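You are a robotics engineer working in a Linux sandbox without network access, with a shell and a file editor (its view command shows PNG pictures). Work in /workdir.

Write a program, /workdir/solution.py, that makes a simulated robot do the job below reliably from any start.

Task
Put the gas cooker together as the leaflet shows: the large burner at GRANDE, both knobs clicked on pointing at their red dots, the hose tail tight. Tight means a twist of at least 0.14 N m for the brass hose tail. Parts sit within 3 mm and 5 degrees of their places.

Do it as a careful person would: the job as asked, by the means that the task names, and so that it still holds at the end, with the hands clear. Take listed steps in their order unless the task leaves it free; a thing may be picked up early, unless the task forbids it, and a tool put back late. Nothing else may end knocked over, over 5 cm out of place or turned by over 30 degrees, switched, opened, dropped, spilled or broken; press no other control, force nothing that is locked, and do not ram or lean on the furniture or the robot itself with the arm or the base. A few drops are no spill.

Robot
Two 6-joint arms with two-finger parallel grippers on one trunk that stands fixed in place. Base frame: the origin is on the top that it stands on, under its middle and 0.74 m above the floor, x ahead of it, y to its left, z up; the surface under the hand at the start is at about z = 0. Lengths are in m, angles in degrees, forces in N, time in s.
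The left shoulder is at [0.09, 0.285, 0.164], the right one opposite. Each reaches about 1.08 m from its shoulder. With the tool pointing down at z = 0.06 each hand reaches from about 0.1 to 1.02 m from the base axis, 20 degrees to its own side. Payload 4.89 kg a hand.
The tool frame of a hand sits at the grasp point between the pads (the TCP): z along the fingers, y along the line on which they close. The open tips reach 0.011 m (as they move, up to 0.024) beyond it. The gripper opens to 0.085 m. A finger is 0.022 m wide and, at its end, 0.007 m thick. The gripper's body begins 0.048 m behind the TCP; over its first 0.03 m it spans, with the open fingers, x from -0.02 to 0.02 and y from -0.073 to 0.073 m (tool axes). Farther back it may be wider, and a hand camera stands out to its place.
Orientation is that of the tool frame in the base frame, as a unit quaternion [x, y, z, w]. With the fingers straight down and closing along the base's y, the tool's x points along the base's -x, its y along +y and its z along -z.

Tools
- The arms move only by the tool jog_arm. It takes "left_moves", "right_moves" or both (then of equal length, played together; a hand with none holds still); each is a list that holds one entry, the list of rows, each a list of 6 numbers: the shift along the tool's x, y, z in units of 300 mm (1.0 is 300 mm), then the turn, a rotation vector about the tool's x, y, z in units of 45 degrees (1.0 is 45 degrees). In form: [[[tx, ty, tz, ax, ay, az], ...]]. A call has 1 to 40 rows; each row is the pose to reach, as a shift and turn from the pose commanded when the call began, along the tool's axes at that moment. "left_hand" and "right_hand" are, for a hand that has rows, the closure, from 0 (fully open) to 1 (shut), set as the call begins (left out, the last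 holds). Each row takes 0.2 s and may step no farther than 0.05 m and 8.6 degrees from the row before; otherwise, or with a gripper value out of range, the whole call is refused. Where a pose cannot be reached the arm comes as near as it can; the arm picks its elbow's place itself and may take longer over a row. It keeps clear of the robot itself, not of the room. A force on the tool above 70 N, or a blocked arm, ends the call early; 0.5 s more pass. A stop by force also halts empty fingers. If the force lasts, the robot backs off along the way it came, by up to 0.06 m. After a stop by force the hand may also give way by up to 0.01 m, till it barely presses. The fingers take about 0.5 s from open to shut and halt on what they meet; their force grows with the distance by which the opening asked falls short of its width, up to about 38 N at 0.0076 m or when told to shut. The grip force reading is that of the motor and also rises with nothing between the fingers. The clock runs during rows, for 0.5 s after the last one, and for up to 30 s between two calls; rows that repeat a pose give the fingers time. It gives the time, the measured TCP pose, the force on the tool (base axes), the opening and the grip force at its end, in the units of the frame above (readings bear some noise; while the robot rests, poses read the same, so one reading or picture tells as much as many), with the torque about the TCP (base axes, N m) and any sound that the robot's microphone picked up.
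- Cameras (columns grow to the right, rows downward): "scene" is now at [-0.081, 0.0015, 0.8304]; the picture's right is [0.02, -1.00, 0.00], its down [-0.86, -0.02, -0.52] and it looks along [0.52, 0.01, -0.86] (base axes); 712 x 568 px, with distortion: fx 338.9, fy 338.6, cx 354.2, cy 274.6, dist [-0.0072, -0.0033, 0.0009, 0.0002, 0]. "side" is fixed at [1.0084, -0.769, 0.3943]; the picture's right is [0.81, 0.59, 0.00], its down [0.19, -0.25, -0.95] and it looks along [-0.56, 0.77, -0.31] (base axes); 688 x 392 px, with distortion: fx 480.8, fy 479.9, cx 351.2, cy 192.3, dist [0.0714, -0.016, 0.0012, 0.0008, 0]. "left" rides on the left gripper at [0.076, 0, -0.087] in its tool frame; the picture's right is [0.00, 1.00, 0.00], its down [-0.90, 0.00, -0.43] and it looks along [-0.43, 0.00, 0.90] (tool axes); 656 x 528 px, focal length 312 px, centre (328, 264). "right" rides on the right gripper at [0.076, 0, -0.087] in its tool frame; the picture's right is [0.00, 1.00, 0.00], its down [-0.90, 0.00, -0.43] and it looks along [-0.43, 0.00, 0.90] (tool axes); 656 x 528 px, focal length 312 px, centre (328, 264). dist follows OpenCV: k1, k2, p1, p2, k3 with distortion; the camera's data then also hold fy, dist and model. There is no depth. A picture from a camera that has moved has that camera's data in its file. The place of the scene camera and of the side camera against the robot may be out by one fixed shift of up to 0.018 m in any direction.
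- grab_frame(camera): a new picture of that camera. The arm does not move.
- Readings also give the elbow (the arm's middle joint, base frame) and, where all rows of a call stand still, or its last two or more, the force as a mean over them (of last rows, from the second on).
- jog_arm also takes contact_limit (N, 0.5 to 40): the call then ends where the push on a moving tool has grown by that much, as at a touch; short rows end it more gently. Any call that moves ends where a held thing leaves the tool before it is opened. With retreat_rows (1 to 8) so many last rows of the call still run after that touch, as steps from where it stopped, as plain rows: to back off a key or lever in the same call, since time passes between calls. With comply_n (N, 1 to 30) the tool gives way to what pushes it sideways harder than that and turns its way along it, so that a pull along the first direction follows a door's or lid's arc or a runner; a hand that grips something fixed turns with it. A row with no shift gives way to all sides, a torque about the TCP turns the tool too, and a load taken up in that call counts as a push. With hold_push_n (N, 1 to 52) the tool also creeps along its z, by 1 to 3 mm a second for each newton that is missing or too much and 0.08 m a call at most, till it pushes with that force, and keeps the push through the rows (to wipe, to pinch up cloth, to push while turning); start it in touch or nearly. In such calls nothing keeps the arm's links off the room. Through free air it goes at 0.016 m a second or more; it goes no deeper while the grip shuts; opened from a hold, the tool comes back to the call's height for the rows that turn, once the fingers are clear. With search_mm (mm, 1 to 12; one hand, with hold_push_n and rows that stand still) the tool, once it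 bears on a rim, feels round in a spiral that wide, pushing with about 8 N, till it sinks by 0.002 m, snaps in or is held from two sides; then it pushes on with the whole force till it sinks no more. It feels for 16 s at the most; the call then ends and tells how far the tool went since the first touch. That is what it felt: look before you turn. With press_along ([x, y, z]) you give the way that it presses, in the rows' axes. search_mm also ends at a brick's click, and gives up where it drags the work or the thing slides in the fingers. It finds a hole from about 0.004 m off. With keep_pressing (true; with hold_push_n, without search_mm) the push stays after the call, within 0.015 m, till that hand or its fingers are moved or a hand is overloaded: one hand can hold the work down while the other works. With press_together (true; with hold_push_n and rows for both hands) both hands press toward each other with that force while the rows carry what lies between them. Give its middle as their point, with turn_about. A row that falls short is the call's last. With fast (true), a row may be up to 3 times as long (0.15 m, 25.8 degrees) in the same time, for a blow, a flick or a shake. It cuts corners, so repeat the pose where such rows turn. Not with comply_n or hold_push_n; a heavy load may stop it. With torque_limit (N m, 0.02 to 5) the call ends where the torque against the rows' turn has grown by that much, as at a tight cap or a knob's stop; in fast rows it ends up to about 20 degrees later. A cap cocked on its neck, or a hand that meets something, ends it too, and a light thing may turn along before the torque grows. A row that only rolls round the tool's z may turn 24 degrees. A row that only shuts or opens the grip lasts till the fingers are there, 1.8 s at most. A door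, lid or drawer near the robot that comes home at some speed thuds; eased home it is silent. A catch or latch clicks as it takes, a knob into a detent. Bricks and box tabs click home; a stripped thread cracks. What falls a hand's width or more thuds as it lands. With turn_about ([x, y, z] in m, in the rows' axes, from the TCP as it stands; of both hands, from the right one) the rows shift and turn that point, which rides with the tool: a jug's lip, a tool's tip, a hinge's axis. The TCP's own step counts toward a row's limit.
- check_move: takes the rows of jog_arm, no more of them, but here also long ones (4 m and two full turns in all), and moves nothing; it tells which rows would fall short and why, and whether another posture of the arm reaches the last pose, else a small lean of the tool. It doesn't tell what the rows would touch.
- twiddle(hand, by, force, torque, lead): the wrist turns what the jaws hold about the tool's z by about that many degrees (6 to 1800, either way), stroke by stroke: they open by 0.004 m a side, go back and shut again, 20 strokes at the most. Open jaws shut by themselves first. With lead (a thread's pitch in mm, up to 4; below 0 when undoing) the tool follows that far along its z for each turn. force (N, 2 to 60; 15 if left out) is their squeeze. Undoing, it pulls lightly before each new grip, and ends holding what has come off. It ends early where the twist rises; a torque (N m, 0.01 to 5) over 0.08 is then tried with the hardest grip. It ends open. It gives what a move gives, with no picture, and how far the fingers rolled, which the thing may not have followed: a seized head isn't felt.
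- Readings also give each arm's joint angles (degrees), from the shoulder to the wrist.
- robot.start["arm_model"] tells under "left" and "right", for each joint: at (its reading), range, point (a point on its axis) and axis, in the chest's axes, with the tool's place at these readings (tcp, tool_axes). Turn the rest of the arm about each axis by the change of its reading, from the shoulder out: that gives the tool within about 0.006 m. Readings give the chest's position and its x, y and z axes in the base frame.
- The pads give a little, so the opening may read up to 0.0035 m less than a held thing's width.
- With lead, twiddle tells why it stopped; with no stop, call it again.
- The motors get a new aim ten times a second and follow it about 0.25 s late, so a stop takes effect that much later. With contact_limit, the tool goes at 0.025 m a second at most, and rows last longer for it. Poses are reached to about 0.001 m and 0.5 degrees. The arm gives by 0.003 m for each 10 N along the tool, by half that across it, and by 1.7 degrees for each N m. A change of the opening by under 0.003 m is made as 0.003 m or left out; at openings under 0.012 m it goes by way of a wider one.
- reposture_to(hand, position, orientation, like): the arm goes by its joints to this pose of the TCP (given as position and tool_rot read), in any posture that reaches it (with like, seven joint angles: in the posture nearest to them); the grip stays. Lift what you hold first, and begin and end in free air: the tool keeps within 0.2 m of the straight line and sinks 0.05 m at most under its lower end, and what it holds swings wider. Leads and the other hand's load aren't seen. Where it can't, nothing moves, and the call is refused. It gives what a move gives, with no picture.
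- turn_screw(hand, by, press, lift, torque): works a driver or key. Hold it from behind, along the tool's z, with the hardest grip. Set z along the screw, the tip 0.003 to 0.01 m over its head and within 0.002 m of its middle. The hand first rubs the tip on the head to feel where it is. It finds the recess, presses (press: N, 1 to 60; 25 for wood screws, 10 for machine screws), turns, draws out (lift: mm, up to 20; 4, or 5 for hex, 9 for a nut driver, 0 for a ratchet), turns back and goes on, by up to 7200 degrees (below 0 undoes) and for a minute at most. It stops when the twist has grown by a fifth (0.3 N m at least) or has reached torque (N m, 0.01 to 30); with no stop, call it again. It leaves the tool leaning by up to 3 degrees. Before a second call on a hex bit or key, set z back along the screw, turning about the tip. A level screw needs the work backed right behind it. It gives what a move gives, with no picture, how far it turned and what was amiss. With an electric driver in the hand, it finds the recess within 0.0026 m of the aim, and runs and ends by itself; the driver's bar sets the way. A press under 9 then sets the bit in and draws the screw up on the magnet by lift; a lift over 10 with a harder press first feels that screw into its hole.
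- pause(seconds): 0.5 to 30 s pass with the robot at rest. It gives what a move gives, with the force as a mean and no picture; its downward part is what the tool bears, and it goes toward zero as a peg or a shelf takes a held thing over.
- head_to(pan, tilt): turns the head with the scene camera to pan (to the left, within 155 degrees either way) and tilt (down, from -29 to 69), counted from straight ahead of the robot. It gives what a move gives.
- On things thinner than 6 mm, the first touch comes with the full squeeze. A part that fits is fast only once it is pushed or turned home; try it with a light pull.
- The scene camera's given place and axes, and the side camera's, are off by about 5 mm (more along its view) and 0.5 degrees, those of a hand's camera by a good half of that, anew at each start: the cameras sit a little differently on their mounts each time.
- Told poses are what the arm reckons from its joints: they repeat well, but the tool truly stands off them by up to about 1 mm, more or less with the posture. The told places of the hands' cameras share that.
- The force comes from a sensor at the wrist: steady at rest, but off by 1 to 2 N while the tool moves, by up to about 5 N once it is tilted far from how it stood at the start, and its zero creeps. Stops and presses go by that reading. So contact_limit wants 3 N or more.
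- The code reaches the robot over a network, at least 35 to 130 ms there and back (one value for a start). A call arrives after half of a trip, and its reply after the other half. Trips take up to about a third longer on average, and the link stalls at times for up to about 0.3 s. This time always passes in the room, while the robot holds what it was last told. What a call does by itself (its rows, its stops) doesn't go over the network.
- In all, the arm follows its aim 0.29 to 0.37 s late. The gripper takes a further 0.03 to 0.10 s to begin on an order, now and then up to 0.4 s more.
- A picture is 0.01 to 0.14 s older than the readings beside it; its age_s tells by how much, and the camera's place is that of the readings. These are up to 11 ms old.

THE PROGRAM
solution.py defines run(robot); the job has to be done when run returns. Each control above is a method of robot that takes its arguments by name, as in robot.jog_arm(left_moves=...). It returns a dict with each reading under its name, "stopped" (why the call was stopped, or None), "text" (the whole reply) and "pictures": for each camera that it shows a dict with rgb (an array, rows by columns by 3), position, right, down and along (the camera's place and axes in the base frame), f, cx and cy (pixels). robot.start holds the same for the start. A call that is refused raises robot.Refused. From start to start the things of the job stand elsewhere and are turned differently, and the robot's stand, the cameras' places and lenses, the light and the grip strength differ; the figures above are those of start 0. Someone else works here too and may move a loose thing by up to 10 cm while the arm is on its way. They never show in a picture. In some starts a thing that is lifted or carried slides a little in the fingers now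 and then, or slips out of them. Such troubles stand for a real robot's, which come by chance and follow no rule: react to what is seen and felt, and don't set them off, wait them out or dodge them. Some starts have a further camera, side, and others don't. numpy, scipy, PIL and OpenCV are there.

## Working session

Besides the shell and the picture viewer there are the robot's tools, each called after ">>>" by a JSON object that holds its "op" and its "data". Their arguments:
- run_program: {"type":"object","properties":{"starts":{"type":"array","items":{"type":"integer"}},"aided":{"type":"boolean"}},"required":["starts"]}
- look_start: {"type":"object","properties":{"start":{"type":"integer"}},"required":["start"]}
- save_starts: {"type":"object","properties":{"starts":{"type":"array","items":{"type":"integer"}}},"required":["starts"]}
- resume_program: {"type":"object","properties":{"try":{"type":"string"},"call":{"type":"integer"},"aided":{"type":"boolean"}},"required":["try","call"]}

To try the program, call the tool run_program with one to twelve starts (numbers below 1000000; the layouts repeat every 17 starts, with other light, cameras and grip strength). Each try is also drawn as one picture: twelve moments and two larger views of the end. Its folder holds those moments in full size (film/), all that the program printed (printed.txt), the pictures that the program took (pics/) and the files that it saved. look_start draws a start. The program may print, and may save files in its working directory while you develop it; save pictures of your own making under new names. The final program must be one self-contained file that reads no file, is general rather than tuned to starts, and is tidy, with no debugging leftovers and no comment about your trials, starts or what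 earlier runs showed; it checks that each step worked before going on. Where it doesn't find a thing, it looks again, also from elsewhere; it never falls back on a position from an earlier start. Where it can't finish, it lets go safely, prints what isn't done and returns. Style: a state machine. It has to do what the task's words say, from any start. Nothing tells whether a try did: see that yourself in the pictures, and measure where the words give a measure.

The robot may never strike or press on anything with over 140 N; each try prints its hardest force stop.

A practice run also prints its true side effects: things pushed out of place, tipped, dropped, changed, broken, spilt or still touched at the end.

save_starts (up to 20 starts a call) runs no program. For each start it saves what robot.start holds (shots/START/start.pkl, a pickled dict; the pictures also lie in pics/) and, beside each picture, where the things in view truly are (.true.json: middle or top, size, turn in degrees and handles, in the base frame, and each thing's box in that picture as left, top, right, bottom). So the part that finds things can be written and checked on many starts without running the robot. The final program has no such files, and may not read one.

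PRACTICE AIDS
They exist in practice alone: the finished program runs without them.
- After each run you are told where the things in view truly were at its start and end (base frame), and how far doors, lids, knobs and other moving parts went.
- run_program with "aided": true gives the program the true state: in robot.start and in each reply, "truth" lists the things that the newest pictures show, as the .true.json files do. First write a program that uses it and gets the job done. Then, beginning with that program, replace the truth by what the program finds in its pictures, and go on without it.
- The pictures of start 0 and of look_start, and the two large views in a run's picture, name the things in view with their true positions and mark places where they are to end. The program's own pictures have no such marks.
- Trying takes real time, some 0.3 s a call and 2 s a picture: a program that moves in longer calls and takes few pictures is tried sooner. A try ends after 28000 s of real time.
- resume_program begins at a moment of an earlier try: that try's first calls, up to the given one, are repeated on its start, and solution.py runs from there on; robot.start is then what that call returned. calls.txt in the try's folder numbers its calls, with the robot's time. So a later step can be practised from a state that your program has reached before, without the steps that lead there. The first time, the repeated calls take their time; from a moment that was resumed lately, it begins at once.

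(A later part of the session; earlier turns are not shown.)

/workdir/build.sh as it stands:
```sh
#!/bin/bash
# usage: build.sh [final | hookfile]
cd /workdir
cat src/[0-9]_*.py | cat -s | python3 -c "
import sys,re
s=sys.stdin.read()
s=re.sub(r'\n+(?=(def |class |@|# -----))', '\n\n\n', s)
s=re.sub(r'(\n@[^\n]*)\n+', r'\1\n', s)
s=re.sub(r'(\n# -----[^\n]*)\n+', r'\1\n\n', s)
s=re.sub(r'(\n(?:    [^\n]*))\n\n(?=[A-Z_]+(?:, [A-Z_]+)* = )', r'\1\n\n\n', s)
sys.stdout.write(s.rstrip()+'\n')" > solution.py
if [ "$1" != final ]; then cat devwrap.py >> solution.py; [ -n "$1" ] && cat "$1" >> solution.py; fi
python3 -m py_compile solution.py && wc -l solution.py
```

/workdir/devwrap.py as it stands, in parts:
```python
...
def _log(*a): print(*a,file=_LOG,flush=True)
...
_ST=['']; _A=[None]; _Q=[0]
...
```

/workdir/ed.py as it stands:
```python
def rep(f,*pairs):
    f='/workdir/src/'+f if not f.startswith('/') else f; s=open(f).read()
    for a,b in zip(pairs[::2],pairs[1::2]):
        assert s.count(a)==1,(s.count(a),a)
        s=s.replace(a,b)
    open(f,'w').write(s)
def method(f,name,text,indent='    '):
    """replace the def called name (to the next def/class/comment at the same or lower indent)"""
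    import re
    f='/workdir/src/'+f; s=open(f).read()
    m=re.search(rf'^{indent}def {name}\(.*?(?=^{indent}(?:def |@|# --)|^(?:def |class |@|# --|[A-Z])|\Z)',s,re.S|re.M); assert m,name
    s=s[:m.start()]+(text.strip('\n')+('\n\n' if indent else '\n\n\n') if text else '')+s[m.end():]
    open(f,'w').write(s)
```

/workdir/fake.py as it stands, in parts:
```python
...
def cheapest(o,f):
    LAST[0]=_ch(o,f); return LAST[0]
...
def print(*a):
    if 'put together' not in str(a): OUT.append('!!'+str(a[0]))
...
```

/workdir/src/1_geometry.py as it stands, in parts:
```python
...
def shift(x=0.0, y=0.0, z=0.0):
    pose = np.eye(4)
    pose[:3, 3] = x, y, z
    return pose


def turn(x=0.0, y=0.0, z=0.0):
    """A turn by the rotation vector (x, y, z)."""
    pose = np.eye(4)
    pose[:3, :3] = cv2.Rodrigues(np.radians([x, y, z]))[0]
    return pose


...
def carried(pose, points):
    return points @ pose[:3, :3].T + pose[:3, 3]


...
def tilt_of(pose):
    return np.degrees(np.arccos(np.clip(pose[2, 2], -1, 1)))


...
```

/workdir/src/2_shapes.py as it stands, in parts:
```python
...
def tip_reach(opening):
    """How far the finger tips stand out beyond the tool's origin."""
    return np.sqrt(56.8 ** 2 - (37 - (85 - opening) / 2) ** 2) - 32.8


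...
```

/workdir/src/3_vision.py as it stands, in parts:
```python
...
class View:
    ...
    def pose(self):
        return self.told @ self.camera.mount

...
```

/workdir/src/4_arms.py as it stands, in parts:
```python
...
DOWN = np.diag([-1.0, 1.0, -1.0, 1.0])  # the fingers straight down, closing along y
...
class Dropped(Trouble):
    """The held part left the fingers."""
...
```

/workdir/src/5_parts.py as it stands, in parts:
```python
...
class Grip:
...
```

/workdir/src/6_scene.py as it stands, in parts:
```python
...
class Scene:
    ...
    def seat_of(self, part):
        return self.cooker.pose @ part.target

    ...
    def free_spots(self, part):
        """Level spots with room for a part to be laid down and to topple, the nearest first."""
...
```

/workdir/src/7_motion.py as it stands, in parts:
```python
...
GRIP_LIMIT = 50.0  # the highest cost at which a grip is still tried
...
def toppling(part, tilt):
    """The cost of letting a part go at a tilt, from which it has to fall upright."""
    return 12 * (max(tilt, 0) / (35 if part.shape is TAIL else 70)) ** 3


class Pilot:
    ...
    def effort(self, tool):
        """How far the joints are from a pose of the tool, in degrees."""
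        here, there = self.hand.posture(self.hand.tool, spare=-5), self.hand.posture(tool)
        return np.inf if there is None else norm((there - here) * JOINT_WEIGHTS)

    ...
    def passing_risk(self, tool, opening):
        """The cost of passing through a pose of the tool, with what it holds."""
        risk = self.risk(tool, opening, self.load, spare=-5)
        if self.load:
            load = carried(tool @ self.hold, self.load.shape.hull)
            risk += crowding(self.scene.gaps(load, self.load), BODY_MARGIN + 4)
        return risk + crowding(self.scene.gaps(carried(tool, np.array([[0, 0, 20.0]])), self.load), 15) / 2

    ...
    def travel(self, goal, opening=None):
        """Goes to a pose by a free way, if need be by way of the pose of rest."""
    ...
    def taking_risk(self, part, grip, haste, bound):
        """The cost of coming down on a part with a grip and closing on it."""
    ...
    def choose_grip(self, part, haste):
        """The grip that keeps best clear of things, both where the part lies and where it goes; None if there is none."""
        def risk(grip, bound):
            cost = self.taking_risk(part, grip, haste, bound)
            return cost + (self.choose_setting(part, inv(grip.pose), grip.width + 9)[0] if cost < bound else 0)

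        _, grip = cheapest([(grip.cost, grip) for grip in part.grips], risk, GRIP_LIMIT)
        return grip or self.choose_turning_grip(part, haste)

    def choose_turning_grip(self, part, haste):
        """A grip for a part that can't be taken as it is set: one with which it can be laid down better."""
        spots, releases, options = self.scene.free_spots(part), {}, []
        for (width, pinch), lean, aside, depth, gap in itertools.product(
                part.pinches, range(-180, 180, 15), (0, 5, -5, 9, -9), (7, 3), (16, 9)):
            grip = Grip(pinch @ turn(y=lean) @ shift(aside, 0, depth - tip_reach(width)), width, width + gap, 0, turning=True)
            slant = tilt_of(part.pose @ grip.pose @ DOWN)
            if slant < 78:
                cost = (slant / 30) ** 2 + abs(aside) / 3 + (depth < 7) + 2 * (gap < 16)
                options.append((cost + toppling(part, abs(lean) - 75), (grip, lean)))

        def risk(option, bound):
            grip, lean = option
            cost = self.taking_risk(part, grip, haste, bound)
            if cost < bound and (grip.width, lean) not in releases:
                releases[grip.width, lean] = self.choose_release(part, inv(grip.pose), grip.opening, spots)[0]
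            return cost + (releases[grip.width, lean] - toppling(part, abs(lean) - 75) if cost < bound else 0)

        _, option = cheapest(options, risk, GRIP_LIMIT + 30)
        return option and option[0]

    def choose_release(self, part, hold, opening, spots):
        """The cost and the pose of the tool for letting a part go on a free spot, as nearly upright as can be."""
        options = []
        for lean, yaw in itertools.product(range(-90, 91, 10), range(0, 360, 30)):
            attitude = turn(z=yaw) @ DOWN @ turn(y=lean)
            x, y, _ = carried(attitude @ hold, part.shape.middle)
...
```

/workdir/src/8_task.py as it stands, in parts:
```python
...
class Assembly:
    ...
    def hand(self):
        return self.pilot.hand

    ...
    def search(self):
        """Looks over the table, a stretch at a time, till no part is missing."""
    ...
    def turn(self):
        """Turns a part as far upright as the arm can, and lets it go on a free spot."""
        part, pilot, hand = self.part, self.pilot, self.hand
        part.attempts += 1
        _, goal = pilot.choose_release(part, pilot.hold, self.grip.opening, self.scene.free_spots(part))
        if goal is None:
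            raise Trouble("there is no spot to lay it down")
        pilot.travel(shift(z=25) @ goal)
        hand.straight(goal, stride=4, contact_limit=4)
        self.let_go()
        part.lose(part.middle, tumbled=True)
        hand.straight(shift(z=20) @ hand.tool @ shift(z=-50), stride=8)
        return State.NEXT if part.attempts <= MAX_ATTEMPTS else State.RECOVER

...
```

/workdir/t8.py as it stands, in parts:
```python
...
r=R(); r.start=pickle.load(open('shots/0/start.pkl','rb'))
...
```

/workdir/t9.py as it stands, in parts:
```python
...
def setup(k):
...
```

```bash
cd /workdir && cat devwrap.py fake.py fakeall.sh dev.py ed.py t11.py hook_drop.py summ.py
```

```text
# ---- development wrapper
import pickle, time
np.set_printoptions(precision=1, suppress=True, linewidth=200)
def _show(T): return "None" if T is None else f"({T[0,3]:.1f},{T[1,3]:.1f},{T[2,3]:.1f}) y{yaw_of(T):.1f} t{tilt_of(T):.1f}"
_LOG=open('log.txt','w'); _N=[0]; _SH=[]; _T0=time.process_time()
def _log(*a): print(*a,file=_LOG,flush=True)
_call=Link.call
def _c(self,control,**a):
    _N[0]+=1
    try: r=_call(self,control,**a)
    except Trouble as t: _log('   REFUSED',t); raise
    h='left' if 'left_moves' in a or a.get('hand')=='left' else 'right'
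    extra={k:v for k,v in a.items() if not k.endswith('_moves') and k not in('press_along','hand')}
    ex=[l for l in r['text'].split('\n') if not l.startswith(('left_','right_','chest','head pan','t:','left joints','right joints','hardest','stops so'))]
    _log(f"   #{_N[0]} t{r['t']:.0f} {control[:3]} {h[0]} n{len(a.get(h+'_moves',[[]])[0])}",{k:round(v,2) for k,v in extra.items()} or '',np.array(r[h+'_position'])*1000,'F',r[h+'_force'],'Tz',r[h+'_wrist_torque'][2],'w',round(r[h+'_width']*1000,1),'pan',r[h+'_joint angles'][0],'j7',r[h+'_joint angles'][6],ex or '')
    return r
Link.call=_c
_look=Hand.look
def _l(self):
    _N[0]+=1; v=_look(self); _SH.append(dict(n=_N[0],hand=self.name,told=v.told,tool=v.tool,opening=self.opening,mount=self.camera.mount,white=self.camera.white,focal=v.focal,middle=v.middle,state=_ST[0],png=cv2.imencode('.png',np.uint8(v.image))[1],things=[(getattr(t,'name',''),t.pose) for t in _A[0].scene.known()]))
    _log(f"   #{_N[0]} look {len(_SH)-1}"); return v
Hand.look=_l
_bf=best_fit
def best_fit(guesses,views,slack,others,spans,axes=None):
    first=guesses[0].pose if guesses else None
    s,b=_bf(guesses,views,slack,others,spans,axes)
    if b is not None and not _Q[0] and (_ST[0].split()[0]!='SURVEY' or b.shape in(COOKER,LEAFLET,TRAY)): _log(f"     fit {'cooker' if b.shape is COOKER else ''} {s:.2f} v{len(views)}",_show(b.pose),'moved',step_between(first,b.pose) if axes is None else ('in axes',step_between(axes,b.pose@inv(first)@axes)))
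    return s,b
_cg=Pilot.choose_grip
def _g(self,part,haste):
    t=time.process_time(); g=_cg(self,part,haste)
    if g: _log(f"     grip {'TURNING' if g.turning else ''} risk {self.taking_risk(part,g,0,99):.1f} slant {tilt_of(part.pose@g.pose@DOWN):.0f} own {g.cost:.1f} lean {tilt_of(g.pose@DOWN):.0f} yaw {yaw_of(part.pose@g.pose@DOWN):.0f} open {g.opening:.0f} cpu {time.process_time()-t:.1f}")
    return g
Pilot.choose_grip=_g
_ST=['']; _A=[None]; _Q=[0]
def _quiet(name):
    f=getattr(Scene,name)
    def g(self,part,*a):
        _Q[0]=1; r=f(self,part,*a); _Q[0]=0; _log('     ',name,round(float(r),2),_show(part.pose)); return r
    setattr(Scene,name,g)
_quiet('measure'); _quiet('find_tumbled')
def _wrap(name):
    f=getattr(Assembly,name)
    def g(self):
        _ST[0]=name.upper()+' '+(self.part.name if self.part else ''); _log(_ST[0],f'cpu {time.process_time()-_T0:.0f}')
        try: r=f(self)
        except Trouble as t: _log('  TROUBLE',t); raise
        if name=='survey':
            for t in self.scene.known(): _log('  ',getattr(t,'name',''),_show(t.pose))
            for h in self.pilot.hands.values(): _log('  mount',np.round(step_between(np.eye(4),h.camera.mount),2).tolist(),h.camera.white)
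        if name=='inspect': _log('  inspected',[(p.name.split()[-1],np.round(self.scene.misfit(p),1).tolist()) for p in self.scene.parts if p.fitted])
        if name in('check','set','click','screw'): _log('  misfit',self.scene.misfit(self.part))
        return r
    setattr(Assembly,name,g)
for _s in State:
    if _s is not State.END: _wrap(_s.name.lower())
def run(robot):
    a=_A[0]=Assembly(robot)
    DEVHOOK(a)
    try: a.run()
    finally:
        pickle.dump(_SH,open('views.pkl','wb')); _log('END cpu',time.process_time()-_T0,[l for l in a.link.reading['text'].split('\n') if l.startswith(('hardest','stops so'))])
        for p in a.scene.parts:
            if p.fitted: _log('  final',p.name,a.scene.misfit(p))
def DEVHOOK(a): pass
"""kinematic dry run with perfect perception"""
exec(open('t11.py').read().split("if __name__")[0])
class Fake:
    class Refused(Exception): pass
    def __init__(s): s.start=dict(r.start); s.rd=dict(r.start); s.a=None; s.rows=0
    def jog_arm(s,**k):
        h='left' if 'left_moves' in k else 'right'; rows=np.array(k[h+'_moves'][0])*[300,300,300,45,45,45]; T=toolpose(s.rd,h)
        prev=T
        for row in rows:
            P=T@step(row); d=step_between(prev,P); prev=P
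            assert norm(d[:3])<50 and norm(d[3:])<8.6,d
        s.rows+=len(rows)
        s.rd=dict(s.rd); s.rd[h+'_position']=P[:3,3]/1000; s.rd[h+'_tool_rot']=Rotation.from_matrix(P[:3,:3]).as_quat()
        if h+'_hand' in k:
            w=(1-k[h+'_hand'])*85
            if w<1: w=s.a.grip.width if s.a.grip else 3
            s.rd[h+'_width']=w/1000
        s.rd['stopped']=None; s.rd['text']='heard snap'; return s.rd
    def twiddle(s,**k): s.rd=dict(s.rd,text='rose to the torque asked for'); return s.rd
class V:
    def __init__(s,t): s.tool=t
Hand.look=lambda s:V(s.tool)
for n in('find_cooker','find_leaflet','follow_cooker','sight','measure','review','find_tray'): setattr(Scene,n,lambda s,*a,**k:1)
def _sits(s,p,*a):
    p.pose=s.seat_of(p)@turn(z=0); return True
Scene.sits=_sits; Scene.sort_pairs=lambda s:0
Assembly.see_hold=lambda s,v:setattr(s.part,'pose',s.hand.tool@s.pilot.hold)
refine=lambda *a,**k:0; match=lambda *a,**k:1
OUT=[]
_tr=Pilot.travel; _ch=cheapest; LAST=[None]
def cheapest(o,f):
    LAST[0]=_ch(o,f); return LAST[0]
def tr(s,goal,opening=None):
    import inspect
    try: _tr(s,goal,opening)
    finally:
        c,w=LAST[0]
        if c>5 or (w and norm(w[1])): OUT.append(f"{ST[0]}:{s.hand.name[0]}{c:.0f}h{w and w[0]}"+(f"b{np.abs(w[1]).argmax()}:{w[1].sum():.0f}" if w and norm(w[1]) else ''))
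Pilot.travel=tr
ST=['']
def _wrap(name):
    f=getattr(Assembly,name)
    def g(self):
        ST[0]=name[:4]+(self.part.name.split()[-1][:3] if self.part else '')
        if name=='slide': OUT.append(f'SLIDE{self.slide_by:.0f}')
        if name=='take' and self.part.stage is not None: OUT.append('STAGE'+self.part.name.split()[-1])
        if name=='take' and self.grip.cost>5: OUT.append(f'G{self.grip.cost:.0f}'+self.part.name.split()[-1])
        return f(self)
    setattr(Assembly,name,g)
for _s in State:
    if _s is not State.END: _wrap(_s.name.lower())
import builtins
def print(*a):
    if 'put together' not in str(a): OUT.append('!!'+str(a[0]))
import dev; dev.cheapest=cheapest; dev.refine=refine; dev.match=match; dev.print=print
for k in map(int,sys.argv[1:]):
    t0=time.time(); OUT.clear(); f=Fake(); b=setup(k); a=Assembly(f); f.a=a; a.scene=a.pilot.scene=b.scene; a.run()
    builtins.print(k,' '.join(OUT),'| rows',f.rows,'cpu',round(time.time()-t0),flush=True)
(python3 fake.py 0 1 2 3 4 5 6 7 8 > /tmp/a.txt 2>&1 & python3 fake.py 9 10 11 12 13 14 15 16 > /tmp/b.txt 2>&1; wait); cut -c1-600 /tmp/a.txt /tmp/b.txt
import glob, pickle, json, time
exec(''.join(open(f).read() for f in sorted(glob.glob('/workdir/src/[0-9]_*.py'))))
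from tools import montage
np.set_printoptions(precision=2,suppress=True,linewidth=200)
def toolpose(r,h):
    T=shift(*np.multiply(r[h+'_position'],1000)); T[:3,:3]=Rotation.from_quat(r[h+'_tool_rot']).as_matrix(); return T
def mkview(s,cams):
    h=s['hand']; return View(s['pic'],cams[h],toolpose(s['read'],h),s['read'][h+'_width']*1000)
def show(T): return f"({T[0,3]:.1f},{T[1,3]:.1f},{T[2,3]:.1f}) yaw {yaw_of(T):.1f} tilt {tilt_of(T):.1f}"
def overlay(v,things,P=None,half=None,size=380,others=(),gamma=0.7,draw=True):
    if P is None: P=carried(things[0].pose,things[0].shape.edges[:,:3].mean(0))
    u=v.pixels(carried(inv(v.pose),np.array(P,float)))
    if half is None: half=np.abs(v.pixels(carried(inv(v.pose)@things[0].pose,things[0].shape.edges[:,:3]))-u).max()*1.15
    sc=size/2/half; M=np.array([[sc,0,(half-u[0])*sc],[0,sc,(half-u[1])*sc]],float)
    im=cv2.warpAffine(np.uint8(255*(v.image[:,:,::-1]/255)**gamma),M,(size,size),flags=cv2.INTER_CUBIC)
    for t in things if draw else ():
        E=carried(t.pose,t.shape.edges[:,:3]); E=E[v.sees(E,t,others)]
        for q in v.pixels(carried(inv(v.pose),E)): cv2.circle(im,tuple(np.round((M@np.r_[q,1])*16).astype(int).tolist()),14,(0,0,255),-1,cv2.LINE_AA,4)
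    return im
def truth(k):
    out={}
    for f in glob.glob(f'/workdir/shots/{k%17}/pics/*.true.json'):
        for t in json.load(open(f))['things']: out[(t['name'],tuple(t['centre']))]=t
    return list(out.values())
def loadviews(run):
    out=[]
    for s in pickle.load(open(glob.glob(f'/workdir/runs/{run}/views.pkl')[0],'rb')):
        v=View.__new__(View); v.camera=Camera(s['mount'],s['white']); v.tool=s['tool']; v.gripper=Thing(Shape(gripper_boxes(s['opening'])),s['tool'])
        v.image=cv2.imdecode(s['png'],1).astype(np.float32); v.focal=s['focal']; v.middle=s['middle']; v.told=s['told']; v.maps={}; v.rec=s; v.opening=s['opening']; out.append(v)
    return out
SHAPES={p.name:p.shape for p in Scene().parts}
def thingsof(v):
    un=[ROOM.shape,COOKER,LEAFLET,TRAY,TRAY]; out={}
    for i,(n,T) in enumerate(v.rec['things']):
        if n: out[n]=Thing(SHAPES[n],T)
        else: out[['trunk','cooker','leaflet','trayR','trayL'][i]]=Thing(un[i],T)
    return out
def full(v,things=(),gamma=0.7):
    im=np.uint8(255*(v.image[:,:,::-1]/255)**gamma).copy()
    for t in things:
        E=carried(t.pose,t.shape.edges[:,:3]); E=E[v.sees(E,t,things)]
        for q in v.pixels(carried(inv(v.pose),E)): cv2.circle(im,tuple(np.round(q*16).astype(int).tolist()),12,(0,0,255),-1,cv2.LINE_AA,4)
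    return im
def rep(f,*pairs):
    f='/workdir/src/'+f if not f.startswith('/') else f; s=open(f).read()
    for a,b in zip(pairs[::2],pairs[1::2]):
        assert s.count(a)==1,(s.count(a),a)
        s=s.replace(a,b)
    open(f,'w').write(s)
def method(f,name,text,indent='    '):
    """replace the def called name (to the next def/class/comment at the same or lower indent)"""
    import re
    f='/workdir/src/'+f; s=open(f).read()
    m=re.search(rf'^{indent}def {name}\(.*?(?=^{indent}(?:def |@|# --)|^(?:def |class |@|# --|[A-Z])|\Z)',s,re.S|re.M); assert m,name
    s=s[:m.start()]+(text.strip('\n')+('\n\n' if indent else '\n\n\n') if text else '')+s[m.end():]
    open(f,'w').write(s)
exec(open('t8.py').read().split("import sys")[0].replace("print(q,r.start","0 and print(q,r.start"))
import sys
def parts_of_risk(p,tool,opening):
    h=p.hand; posture=h.posture(tool,-5)
    if posture is None: return 'unreach'
    pads, rest = (carried(tool, skin) for skin in gripper_skin(round(opening)))
    arm, other = h.body(posture), p.other(h)
    oa = other_body(other, tuple(other.tool.ravel().round(1)))
    between = norm(arm[:, None, :3] - oa[:, :3], axis=2) - arm[:, 3:] - oa[:, 3]
    out=[]
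    for t in p.scene.known():
        nm=getattr(t,'name',None) or {id(ROOM):'room',id(p.scene.leaflet):'leaflet',id(p.scene.cooker):'cooker'}.get(id(t),'tray')
        for lab,pts,rad in (('pad',pads,0),('rest',rest,0),('arm',arm[:,:3],arm[:,3])):
            g=t.distance(pts)-rad
            if g.min()<10: out.append(f'{nm}/{lab}{g.argmin()} {g.min():.0f}')
    if between.min()<25: out.append(f'other {between.min():.0f}')
    return out
if __name__=='__main__':
  for k in map(int,sys.argv[1:]):
    a=setup(k); a.leaflet_home=a.scene.leaflet.pose[1,3]
    rd=dict(r.start); a.link.reading=rd
    for h in a.pilot.hands.values(): rd[h.name+'_position']=h.rest[:3,3]/1000; rd[h.name+'_tool_rot']=[0,1,0,0]
    s=a.next(); print(k,s,a.slide_by,show(a.scene.leaflet.pose))
    h,g=a.pilot.choose_leaflet_grip(a.slide_by or 40); p=a.pilot; p.hand=h
    goal=g@shift(z=-45); print(h.name,show(goal),h.posture(goal),p.passing_risk(goal,85),parts_of_risk(p,goal,85))
    for height in CRUISE_HEIGHTS:
        up,across,down=p.route(h.tool,goal,height)
        ps=up[3::3] + across[::-3] + down[:-3:3]; rs=[p.passing_risk(q,85) for q in ps]; i=np.argmax(rs)
        print(height,len(up),len(across),len(down),round(rs[i],1),show(ps[i]),parts_of_risk(p,ps[i],85))
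def restore(run,idx=-1):
    """an Assembly with the scene of a saved view"""
    v=loadviews(run)[idx]; th=thingsof(v); a=Assembly(r); s=a.scene
    s.cooker.pose,s.leaflet.pose=th['cooker'].pose,th['leaflet'].pose; s.trays[-1].pose,s.trays[1].pose=th['trayR'].pose,th['trayL'].pose
    for p in s.parts:
        if p.name in th: p.pose=th[p.name].pose; p.fitted=apart(p.pose,s.seat_of(p))<4
    rd=dict(r.start); a.link.reading=rd
    for h in a.pilot.hands.values():
        T=v.tool if h.name==v.rec['hand'] else h.rest
        rd[h.name+'_position']=T[:3,3]/1000; rd[h.name+'_tool_rot']=Rotation.from_matrix(T[:3,:3]).as_quat()
    a.pilot.hand=a.pilot.hands[v.rec['hand']]
    return a
def run(robot):
    a=_A[0]=Assembly(robot); p=a.pilot; s=a.scene
    rng=np.random.default_rng(int(abs(robot.start['left_position'][0])*1e4))
    try:
        a.survey()
        order=[q for sh in (SUPPORT,DISH) for q in s.parts if q.shape is sh]
        order+=[q for q in s.parts if q.shape not in (SUPPORT,DISH)]
        for part in order:
            side=int(np.sign(part.pose[1,3])); a.part=part
            y0=s.trays[side].pose[1,3]
            spot={SUPPORT:(390,y0+side*210),DISH:(460,side*75+s.cooker.pose[1,3]),KNOB:(530,y0-side*50),TAIL:(500,y0+side*190)}.get(part.shape)
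            if spot is None: spot={'head':(540,y0+side*50),'ring':(450,y0+side*60),'cap':(380,y0+side*50)}[part.name.split()[-1]]
            try:
                p.use(p.hands['left' if side>0 else 'right'])
                a.find(); a.approach(); a.take()
                th=rng.choice([75,95,115,115]); opts=[]
                for yaw in range(0,360,15):
                    for sg in (1,-1):
                        for h in (60,90,120,150):
                            for t in (th,th-20):
                                T=turn(z=yaw)@DOWN@turn(y=sg*t); c=carried(T@p.hold,part.shape.edges[:,:3].mean(0))
                                T=shift(spot[0]-c[0],spot[1]-c[1],h+(66 if part.shape is DISH else 0))@T
                                opts.append((h/30+(th-t)/4+p.effort(T)/200,T))
                c,T=cheapest(opts,lambda T,_:p.passing_risk(T,85)+p.risk(T,85,part,10),20)
                p.travel(T); _log('DROP tilt',tilt_of(T@p.hold),T[2,3]); p.load=None; a.hand.grip(85); a.hand.straight(shift(z=60)@a.hand.tool@shift(z=-40))
                part.pose=shift(*spot,66 if part.shape is DISH else 3); _ST[0]='SEEK '+part.name
                for yaw,slant in ((0,0),(70,25),(-70,25)):
                    p.look_at(part.pose[:3,3],300,slant,[yaw,yaw+20,yaw-20])
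                _log('TRUTH',[t for t in a.link.reading.get('truth',[]) if part.name.split()[-1] in t['name']])
            except Trouble as t:
                _log('  TROUBLE',t); p.load=None
                try: a.hand.grip(85); a.hand.straight(shift(z=60)@a.hand.tool)
                except Trouble: pass
    finally: pickle.dump(_SH,open('views.pkl','wb'))
import sys,glob,re
for d in sorted(glob.glob(f'/workdir/runs/{sys.argv[1]}_start*'),key=lambda s:int(s.split('start')[-1])):
    try: L=open(d+'/log.txt').read().split('\n')
    except FileNotFoundError: print(d,'no log'); continue
    k=int(d.split('start')[-1]); st=''; out=[]
    for i,l in enumerate(L):
        if l[:1].isupper(): st=' '.join(l.split()[:-2]).replace('the ','').replace("burner's ",'').replace('burner ','')
        if 'TROUBLE' in l or 'REFUSED' in l: out.append(f'\n    {i+1} {st}: {l.strip()[8:90]}')
        if re.search('thud|crack|scrape|clatter|blocked',l): out.append(f'\n    {i+1} {st}: {l[l.find("[\'"):][:120]}')
        m=re.search(r"in axes', array\(\[(.*?)\]",l)
    fin=[[float(x) for x in l[l.find('[')+1:-1].split()] for l in L if l.startswith('  final')]
    t=[l.split()[1] for l in L if l.startswith('   #') and ' t' in l][-1]
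    print(k,f'(L{k%17})',t,len(fin),[round(max(abs(f[j]) for f in fin),1) for j in range(4)] if fin else '',''.join(out))
```

```bash
cd /workdir && cat t8.py && python3 - <<'E'
import re
s=open('fake.py').read()
s=s.replace("""def cheapest(o,f):
    LAST[0]=_ch(o,f); return LAST[0]""","""def cheapest(o,f,limit=np.inf):
    LAST[0]=_ch(o,f,limit); return LAST[0]""")
s=s.replace("s.rd['stopped']=None;","s.rd[h+'_force']=[0,0,0]; s.rd['stopped']=None;")
open('fake.py','w').write(s)
E
time bash fakeall.sh
```

```text
from dev import *
class R: pass
r=R(); r.start=pickle.load(open('shots/0/start.pkl','rb'))
a=Assembly(r)
for h in a.pilot.hands.values():
    q=h.posture(h.tool); print(q,r.start[h.name+'_joint angles'],step_between(h.tool,h.tool_at(q)),h.posture(h.rest))
NAMES={DISH:'dish',SUPPORT:'support',KNOB:'knob',TAIL:'tail',HEAD[-1]:'large burner head',HEAD[1]:'small burner head',RING[-1]:'large brass',RING[1]:'small brass',CAP[-1]:'large black',CAP[1]:'small black'}
def setup(k):
    a=Assembly(r); s=a.scene; tr=truth(k); P=lambda t,z:shift(t['centre'][0]*1000,t['centre'][1]*1000,z)@turn(z=t['yaw'])
    s.cooker.pose=P([t for t in tr if 'body' in t['name']][0],0)@shift(y=-17); s.leaflet.pose=pickle.load(open(f'shots/{k}/leaflet.pkl','rb'))
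    for t in tr:
        if 'tray' in t['name']: s.trays[int(np.sign(t['centre'][1]))].pose=P(t,0)@turn(z=90)
    for p in s.parts:
        t=sorted([t for t in tr if NAMES[p.shape] in t['name']],key=lambda t:-p.side*t['centre'][1])[0]
        p.pose=P(t,(t['centre'][2]-t['size'][2]/2)*1000)
    return a
import sys
for k in map(int,sys.argv[1:]):
    a=setup(k); out=f'{k}:'; t0=time.time()
    for p in a.scene.parts:
        rd=dict(r.start); a.link.reading=rd
        for h in a.pilot.hands.values(): rd[h.name+'_position']=h.rest[:3,3]/1000; rd[h.name+'_tool_rot']=[0,1,0,0]
        a.pilot.hand=a.pilot.hands['left' if p.pose[1,3]>0 else 'right']
        c,g=a.pilot.choose_grip(p,0.005)
        out+=f" {p.name.split()[-1][:4]}{a.hand.name[0]} {c:.0f}"+(f"/{tilt_of(g.pose@DOWN):.0f}" if g and tilt_of(g.pose@DOWN)>1 else '')
        p.pose=a.scene.seat_of(p); p.fitted=True
    print(out,round(time.time()-t0))
0 STAGEcap SLIDE30 sliddis:l3h0b1:-25 sliddis:l2h0b1:-12 SLIDE-30 slid:l3h0b1:-25 slid:l3h0b1:-25 | rows 1393 cpu 22
1  | rows 1239 cpu 14
2 !!survey: there is no free way to a pose !!survey: there is no free way to a pose !!survey: there is no free way to a pose !!survey: there is no free way to a pose !!while leaving: there is no free way to a pose !!Not done: the large burner's drip dish, the small burner's drip dish, the small burner head, the large burner head, the large flame ring, the small flame ring, the small burner cap, the large burner cap, the large burner's pan support, the small burner's pan support, the large burner's knob, the small burner's knob, the hose tail | rows 0 cpu 56
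3 SLIDE30 sliddis:l3h210b1:-12 sliddis:l2h0b1:-12 SLIDE-30 slid:l2h0b1:-12 slid:l3h0b1:-25 | rows 1502 cpu 23
4 STAGEcap SLIDE100 sliddis:l3h260b1:-12 SLIDE-100 slid:l2h0b1:-12 | rows 1514 cpu 20
5 SLIDE20 sliddis:l2h0b1:-12 sliddis:l2h0b1:-12 | rows 1281 cpu 16
6 G7cap SLIDE-10 slidkno:l2h0b1:-12 slidkno:l3h0b1:-25 | rows 1369 cpu 24
7 SLIDE40 sliddis:l3h320b1:-12 sliddis:l2h0b1:-12 SLIDE-40 slid:l3h0b1:-25 slid:l3h0b1:-25 | rows 1365 cpu 21
8 SLIDE30 sliddis:l3h210b1:-12 sliddis:l2h0b1:-12 SLIDE-30 slid:l3h0b1:-25 slid:l3h0b1:-25 | rows 1342 cpu 28
9  | rows 1231 cpu 13
10 STAGEcap SLIDE70 sliddis:l3h0b1:-25 SLIDE-70 slid:l2h0b0:-12 slid:l3h0b1:-25 | rows 1434 cpu 24
11  | rows 1216 cpu 12
12 STAGEcap SLIDE50 sliddis:l3h0b1:-25 sliddis:l2h0b0:-12 SLIDE-50 slid:l3h0b0:-25 slid:l3h0b1:-25 | rows 1405 cpu 25
13 SLIDE20 sliddis:l2h0b1:-12 sliddis:l2h0b1:-12 | rows 1281 cpu 15
14 SLIDE70 sliddis:l3h320b1:-12 sliddis:l2h0b0:-12 SLIDE-40 slidtai:l3h260b1:-12 slidtai:l3h0b1:-25 SLIDE-30 slid:l3h0b1:-25 slid:l3h0b1:-25 | rows 1579 cpu 31
15 surv:l12h0 G7dish | rows 1227 cpu 22
16  | rows 1257 cpu 13
real	3m44.948s
user	6m18.541s
sys	0m0.335s
```

```bash
cd /workdir && cat t15.py t16.py && cat > t18.py <<'E'
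exec(open('t11.py').read().split("if __name__")[0].replace("for k in map(int,sys.argv[1:]):","for k in []:")); exec("def restore"+open('t11.py').read().split("def restore")[1])
def lay(part,x,y,z,tilt,az,spin=0):
    A=turn(z=az)@turn(y=tilt)@turn(z=spin)@shift(*-part.shape.middle)
    part.pose=shift(x,y,z-carried(A,part.shape.hull)[:,2].min())@A
def trial(a,part,label):
    p=a.pilot; t=time.process_time(); out=[]
    for h in ('left','right'):
        p.hand=p.hands[h]
        g=p.choose_grip(part,0.005)
        if g is None: out.append(f'{h[0]}: none'); continue
        s=f"{h[0]}: {'T' if g.turning else 'N'} w{g.width:.0f} risk{p.taking_risk(part,g,0,99):.0f} slant{tilt_of(part.pose@g.pose@DOWN):.0f}"
        if g.turning:
            c,T=p.choose_release(part,inv(g.pose),g.opening,a.scene.free_spots(part))
            s+=f" rel{c:.0f} tilt{tilt_of(T@inv(g.pose)):.0f} slant{tilt_of(T@DOWN):.0f} at{np.round(T[:3,3])}"
        out.append(s)
    print(label,' | '.join(out),f'cpu {time.process_time()-t:.0f}',flush=True)
if __name__=='__main__':
  a=setup(1); rd=dict(r.start); a.link.reading=rd
  for h in a.pilot.hands.values(): rd[h.name+'_position']=h.rest[:3,3]/1000; rd[h.name+'_tool_rot']=[0,1,0,0]
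  P=a.scene.parts
  for i,cases in ((12,[(105,0),(105,90),(105,180),(105,270)]),(10,[(180,0),(125,0),(125,120),(60,40)]),(7,[(180,0)]),(4,[(180,0),(100,0)]),(3,[(180,0),(60,0)]),(0,[(180,0)]),(8,[(180,0),(110,0)])):
    part=P[i]
    for q in P[:i]: q.pose=a.scene.seat_of(q); q.fitted=True
    for q in P[i:]: q.fitted=False
    b=setup(1)
    for q,w in zip(P[i:],b.scene.parts[i:]): q.pose=w.pose
    x,y,z=part.pose[:3,3]
    for tilt,az in cases:
        lay(part,x,y,4,tilt,az); trial(a,part,f'{part.name[4:]} ({x:.0f},{y:.0f}) t{tilt} az{az}')
E
time python3 t18.py
```

```text
from dev import *
import sys
D=[]
for k in (9,11,15):
    vs=loadviews(f'020_start{k}'); g={}
    for v in vs:
        if v.rec['state'].startswith('SEEK'): g.setdefault(v.rec['state'][5:],[]).append(v)
    D+=[(k,n,x) for n,x in g.items()]
if __name__=='__main__':
    ims=[]
    for k,n,x in D:
        v=x[0]; P=thingsof(v)[n].pose[:3,3]; im=overlay(v,[],P=P,half=150 if 'dish' in n or 'supp' in n else 80,size=210,draw=False); cv2.putText(im,f'{len(ims)} {n.split()[-1]}',(3,14),0,0.5,(0,0,255),1); ims.append(im)
    while len(ims)%7: ims.append(0*ims[0])
    cv2.imwrite('view/a.png',np.vstack([np.hstack(ims[i:i+7]) for i in range(0,len(ims),7)]))
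exec(open('/workdir/t15.py').read().replace("__name__=='__main__'","0"))
import dev
v=loadviews('019_start0'); D.append((0,"the large burner's drip dish",[v[24],v[23]]))
def scene_of(v):
    th=thingsof(v); s=Scene(); s.cooker.pose,s.leaflet.pose=th['cooker'].pose,th['leaflet'].pose; s.trays[-1].pose,s.trays[1].pose=th['trayR'].pose,th['trayL'].pose
    for p in s.parts: p.pose=th[p.name].pose if p.name in th else None
    return s
FITS=[]; _bf=dev.best_fit
def bf(*a,**k):
    r=_bf(*a,**k); FITS.append((r[0],r[1].pose)); return r
dev.best_fit=bf
try: RES=pickle.load(open('tumbled.pkl','rb'))
except: RES={}
def work(i):
    k,n,x=D[i]; s=scene_of(x[0]); p=[q for q in s.parts if q.name==n][0]
    mid=p.pose[:3,3] if p.pose is not None else np.array([510,-180,0.])
    for kk,nn,_ in D[:i]:
        for q in s.parts:
            if kk==k and q.name==nn: q.pose=RES.get((k,nn))
    FITS.clear(); t0=time.time(); p.pose=None; ok=s.find_tumbled(p,x,mid); O=[t for t in s.known() if t is not p]
    if not ok: print(i,n,'NOT FOUND',max(f[0] for f in FITS)); return (k,n),None
    F=sorted([(evidence(Thing(p.shape,T),x,O),T) for _,T in FITS[1::2]],key=lambda f:-f[0]); b=p.pose; F.insert(0,(evidence(p,x,O),b))
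    rest=[f for f in F if norm(f[1][:3,2]-b[:3,2])>0.3 or apart(f[1],b)>6]
    print(i,n.split()[-1],f'{match(p,x,O):.2f} ev {F[0][0]:.0f}',carried(b,p.shape.middle).round(),f't{tilt_of(b):.0f} low{carried(b,p.shape.hull)[:,2].min():.0f} x{len(F)-len(rest)}','| next',[f'{f[0]:.0f}/t{tilt_of(f[1]):.0f}/d{apart(f[1],b):.0f}/low{carried(f[1],p.shape.hull)[:,2].min():.0f}' for f in rest[:1]],f'{time.time()-t0:.0f}s',flush=True)
    return (k,n),b
if __name__=='__main__':
    import multiprocessing as mp; cv2.setNumThreads(1)
    idx=list(map(int,sys.argv[1:])) or range(len(D))
    with mp.Pool(2) as pool: RES.update(pool.map(work,idx,1))
    pickle.dump(RES,open('tumbled.pkl','wb'))
hose tail (635,266) t105 az0 l: T w23 risk0 slant45 rel5 tilt20 slant40 at[539. 260.  33.] | r: none cpu 13
hose tail (635,266) t105 az90 l: T w23 risk1 slant33 rel7 tilt5 slant70 at[520. 328.  26.] | r: none cpu 16
hose tail (635,266) t105 az180 l: T w23 risk0 slant30 rel5 tilt5 slant70 at[518. 330.  26.] | r: none cpu 9
hose tail (635,266) t105 az270 l: T w23 risk0 slant21 rel9 tilt20 slant70 at[587. 260.  27.] | r: none cpu 14
large burner's knob (605,-280) t180 az0 l: none | r: T w32 risk0 slant75 rel13 tilt65 slant40 at[ 565. -371.   28.] cpu 22
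large burner's knob (605,-280) t125 az0 l: none | r: T w32 risk1 slant52 rel5 tilt35 slant40 at[ 565. -371.   27.] cpu 18
large burner's knob (605,-280) t125 az120 l: none | r: T w32 risk0 slant14 rel10 tilt50 slant70 at[ 470. -398.   26.] cpu 14
large burner's knob (605,-280) t60 az40 l: none | r: T w32 risk1 slant13 rel3 tilt40 slant20 at[ 589. -285.   28.] cpu 13
large burner cap (251,-292) t180 az0 l: T w56 risk0 slant45 rel26 tilt85 slant50 at[ 348. -287.   38.] | r: T w56 risk2 slant45 rel14 tilt65 slant70 at[ 348. -514.   24.] cpu 26Traceback (most recent call last):
  File "/workdir/t18.py", line 29, in <module>
    lay(part,x,y,4,tilt,az); trial(a,part,f'{part.name[4:]} ({x:.0f},{y:.0f}) t{tilt} az{az}')
                             ~~~~~^^^^^^^^^^^^^^^^^^^^^^^^^^^^^^^^^^^^^^^^^^^^^^^^^^^^^^^^^^^^
  File "/workdir/t18.py", line 14, in trial
    s+=f" rel{c:.0f} tilt{tilt_of(T@inv(g.pose)):.0f} slant{tilt_of(T@DOWN):.0f} at{np.round(T[:3,3])}"
                                  ~^~~~~~~~~~~~
ValueError: matmul: Input operand 0 does not have enough dimensions (has 0, gufunc core with signature (n?,k),(k,m?)->(n?,m?) requires 1)

real	2m41.649s
user	2m40.325s
sys	0m0.085s
```

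```bash
cd /workdir && python3 - <<'E'
from ed import *
method('7_motion.py','choose_turning_grip','''
    def choose_turning_grip(self, part, haste):
        """A grip for a part that can't be taken as it is set: one with which it can be laid down better."""
        spots, releases, options = self.scene.free_spots(part), {}, []
        for (width, pinch), lean, aside, depth, gap in itertools.product(
                part.pinches, range(-180, 180, 15), (0, 5, -5, 9, -9), (7, 3), (16, 9)):
            pose = pinch @ turn(y=lean) @ shift(aside, 0, depth - tip_reach(width))
            slant = tilt_of(part.pose @ pose @ DOWN)
            if slant < 78:
                cost = (slant / 30) ** 2 + abs(aside) / 3 + (depth < 7) + 2 * (gap < 16)
                options.append((cost + toppling(part, abs(lean) - 75),
                                (Grip(pose, width, width + gap, 0, turning=True), (lean, width, aside, depth))))

        def risk(option, bound):
            grip, kind = option
            cost = self.taking_risk(part, grip, haste, bound)
            if cost >= bound:
                return cost
            if kind not in releases:
                release_cost, goal = self.choose_release(part, inv(grip.pose), grip.width + 10, spots)
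                releases[kind] = np.inf if goal is None else release_cost - toppling(part, abs(kind[0]) - 75)
            return cost + releases[kind]

        _, option = cheapest(options, risk, GRIP_LIMIT + 10)
        return option and option[0]
''')
rep('8_task.py','pilot.choose_release(part, pilot.hold, self.grip.opening,','pilot.choose_release(part, pilot.hold, self.grip.width + 10,')
E
sed -i 's/inv(g.pose),g.opening,/inv(g.pose),g.width+10,/; s/for h in (.left.,.right.):/for h in (["left"] if part.pose[1,3]>0 else ["right"]):/' t18.py; time python3 t18.py
```

```text
hose tail (635,266) t105 az0 l: T w23 risk0 slant45 rel5 tilt20 slant40 at[539. 260.  33.] cpu 33
hose tail (635,266) t105 az90 l: T w23 risk1 slant33 rel7 tilt5 slant70 at[520. 328.  26.] cpu 29
hose tail (635,266) t105 az180 l: T w23 risk0 slant30 rel5 tilt5 slant70 at[518. 330.  26.] cpu 11
hose tail (635,266) t105 az270 l: T w23 risk0 slant14 rel12 tilt25 slant80 at[585. 260.  33.] cpu 22
large burner's knob (605,-280) t180 az0 r: T w32 risk0 slant75 rel12 tilt55 slant50 at[ 569. -461.   34.] cpu 46
large burner's knob (605,-280) t125 az0 r: T w32 risk1 slant52 rel5 tilt45 slant30 at[ 567. -372.   31.] cpu 38
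large burner's knob (605,-280) t125 az120 r: T w32 risk0 slant14 rel9 tilt50 slant70 at[ 468. -401.   21.] cpu 37
large burner's knob (605,-280) t60 az40 r: T w32 risk1 slant0 rel3 tilt30 slant30 at[ 568. -373.   28.] cpu 31
large burner cap (251,-292) t180 az0 r: T w56 risk2 slant45 rel14 tilt65 slant70 at[ 348. -514.   24.] cpu 17
large flame ring (443,-285) t180 az0 r: T w54 risk9 slant75 rel12 tilt55 slant50 at[ 534. -432.   34.] cpu 27
large flame ring (443,-285) t100 az0 r: N w54 risk23 slant71 cpu 2
large burner head (525,-285) t180 az0 r: T w54 risk1 slant15 rel28 tilt85 slant80 at[ 529. -425.   31.] cpu 30
large burner head (525,-285) t60 az0 r: N w54 risk2 slant47 cpu 1
large burner's drip dish (541,-385) t180 az0 r: T w32 risk1 slant45 rel10 tilt55 slant80 at[ 539. -459.   36.] cpu 28
large burner's pan support (405,-404) t180 az0 r: T w6 risk1 slant45 rel10 tilt55 slant80 at[ 457. -436.   49.] cpu 13
large burner's pan support (405,-404) t110 az0 r: N w5 risk9 slant94 cpu 1
real	6m13.414s
user	6m10.173s
sys	0m0.131s
```

```bash
cd /workdir && cat > hook_tumble.py <<'E'
import os,re
def DEVHOOK(a):
    m=re.search(r'start(\d+)',os.getcwd()); k=int(m.group(1)) if m else 0
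    _log('CWD',os.getcwd())
    sets={1:(6,10,12),2:(4,11,12),3:(0,3,8),4:(7,10,11),5:(12,),6:(10,)}
    todo=[a.scene.parts[i] for i in sets.get(k//1000,())]
    carry=a.carry; rng=np.random.default_rng(k)
    def c():
        part,p=a.part,a.pilot
        if part not in todo: return carry()
        todo.remove(part); _ST[0]='HOOK'
        th=rng.choice([95,115,125]); opts=[]
        for rank,spot in enumerate(a.scene.free_spots(part)[:4]):
            for yaw in range(0,360,30):
                for sg in (1,-1):
                    for h in (60,90,120):
                        for t in (th,th-20):
                            T=turn(z=yaw)@DOWN@turn(y=sg*t); c=carried(T@p.hold,part.shape.middle)
                            T=shift(spot[0]-c[0],spot[1]-c[1],h+spot[2])@T
                            opts.append((rank+h/30+(th-t)/4+p.effort(T)/200,T))
        c,T=cheapest(opts,lambda T,_:p.passing_risk(T,85)+p.risk(T,85,part,10),25)
        if T is None: return carry()
        p.travel(T); _log('DROP tilt',tilt_of(T@p.hold),T[:3,3]); a.origin=a.hand.tool; a.hand.grip(85)
        raise Dropped('hook')
    a.carry=c
E
./build.sh hook_tumble.py
```

```text
1895 solution.py
```

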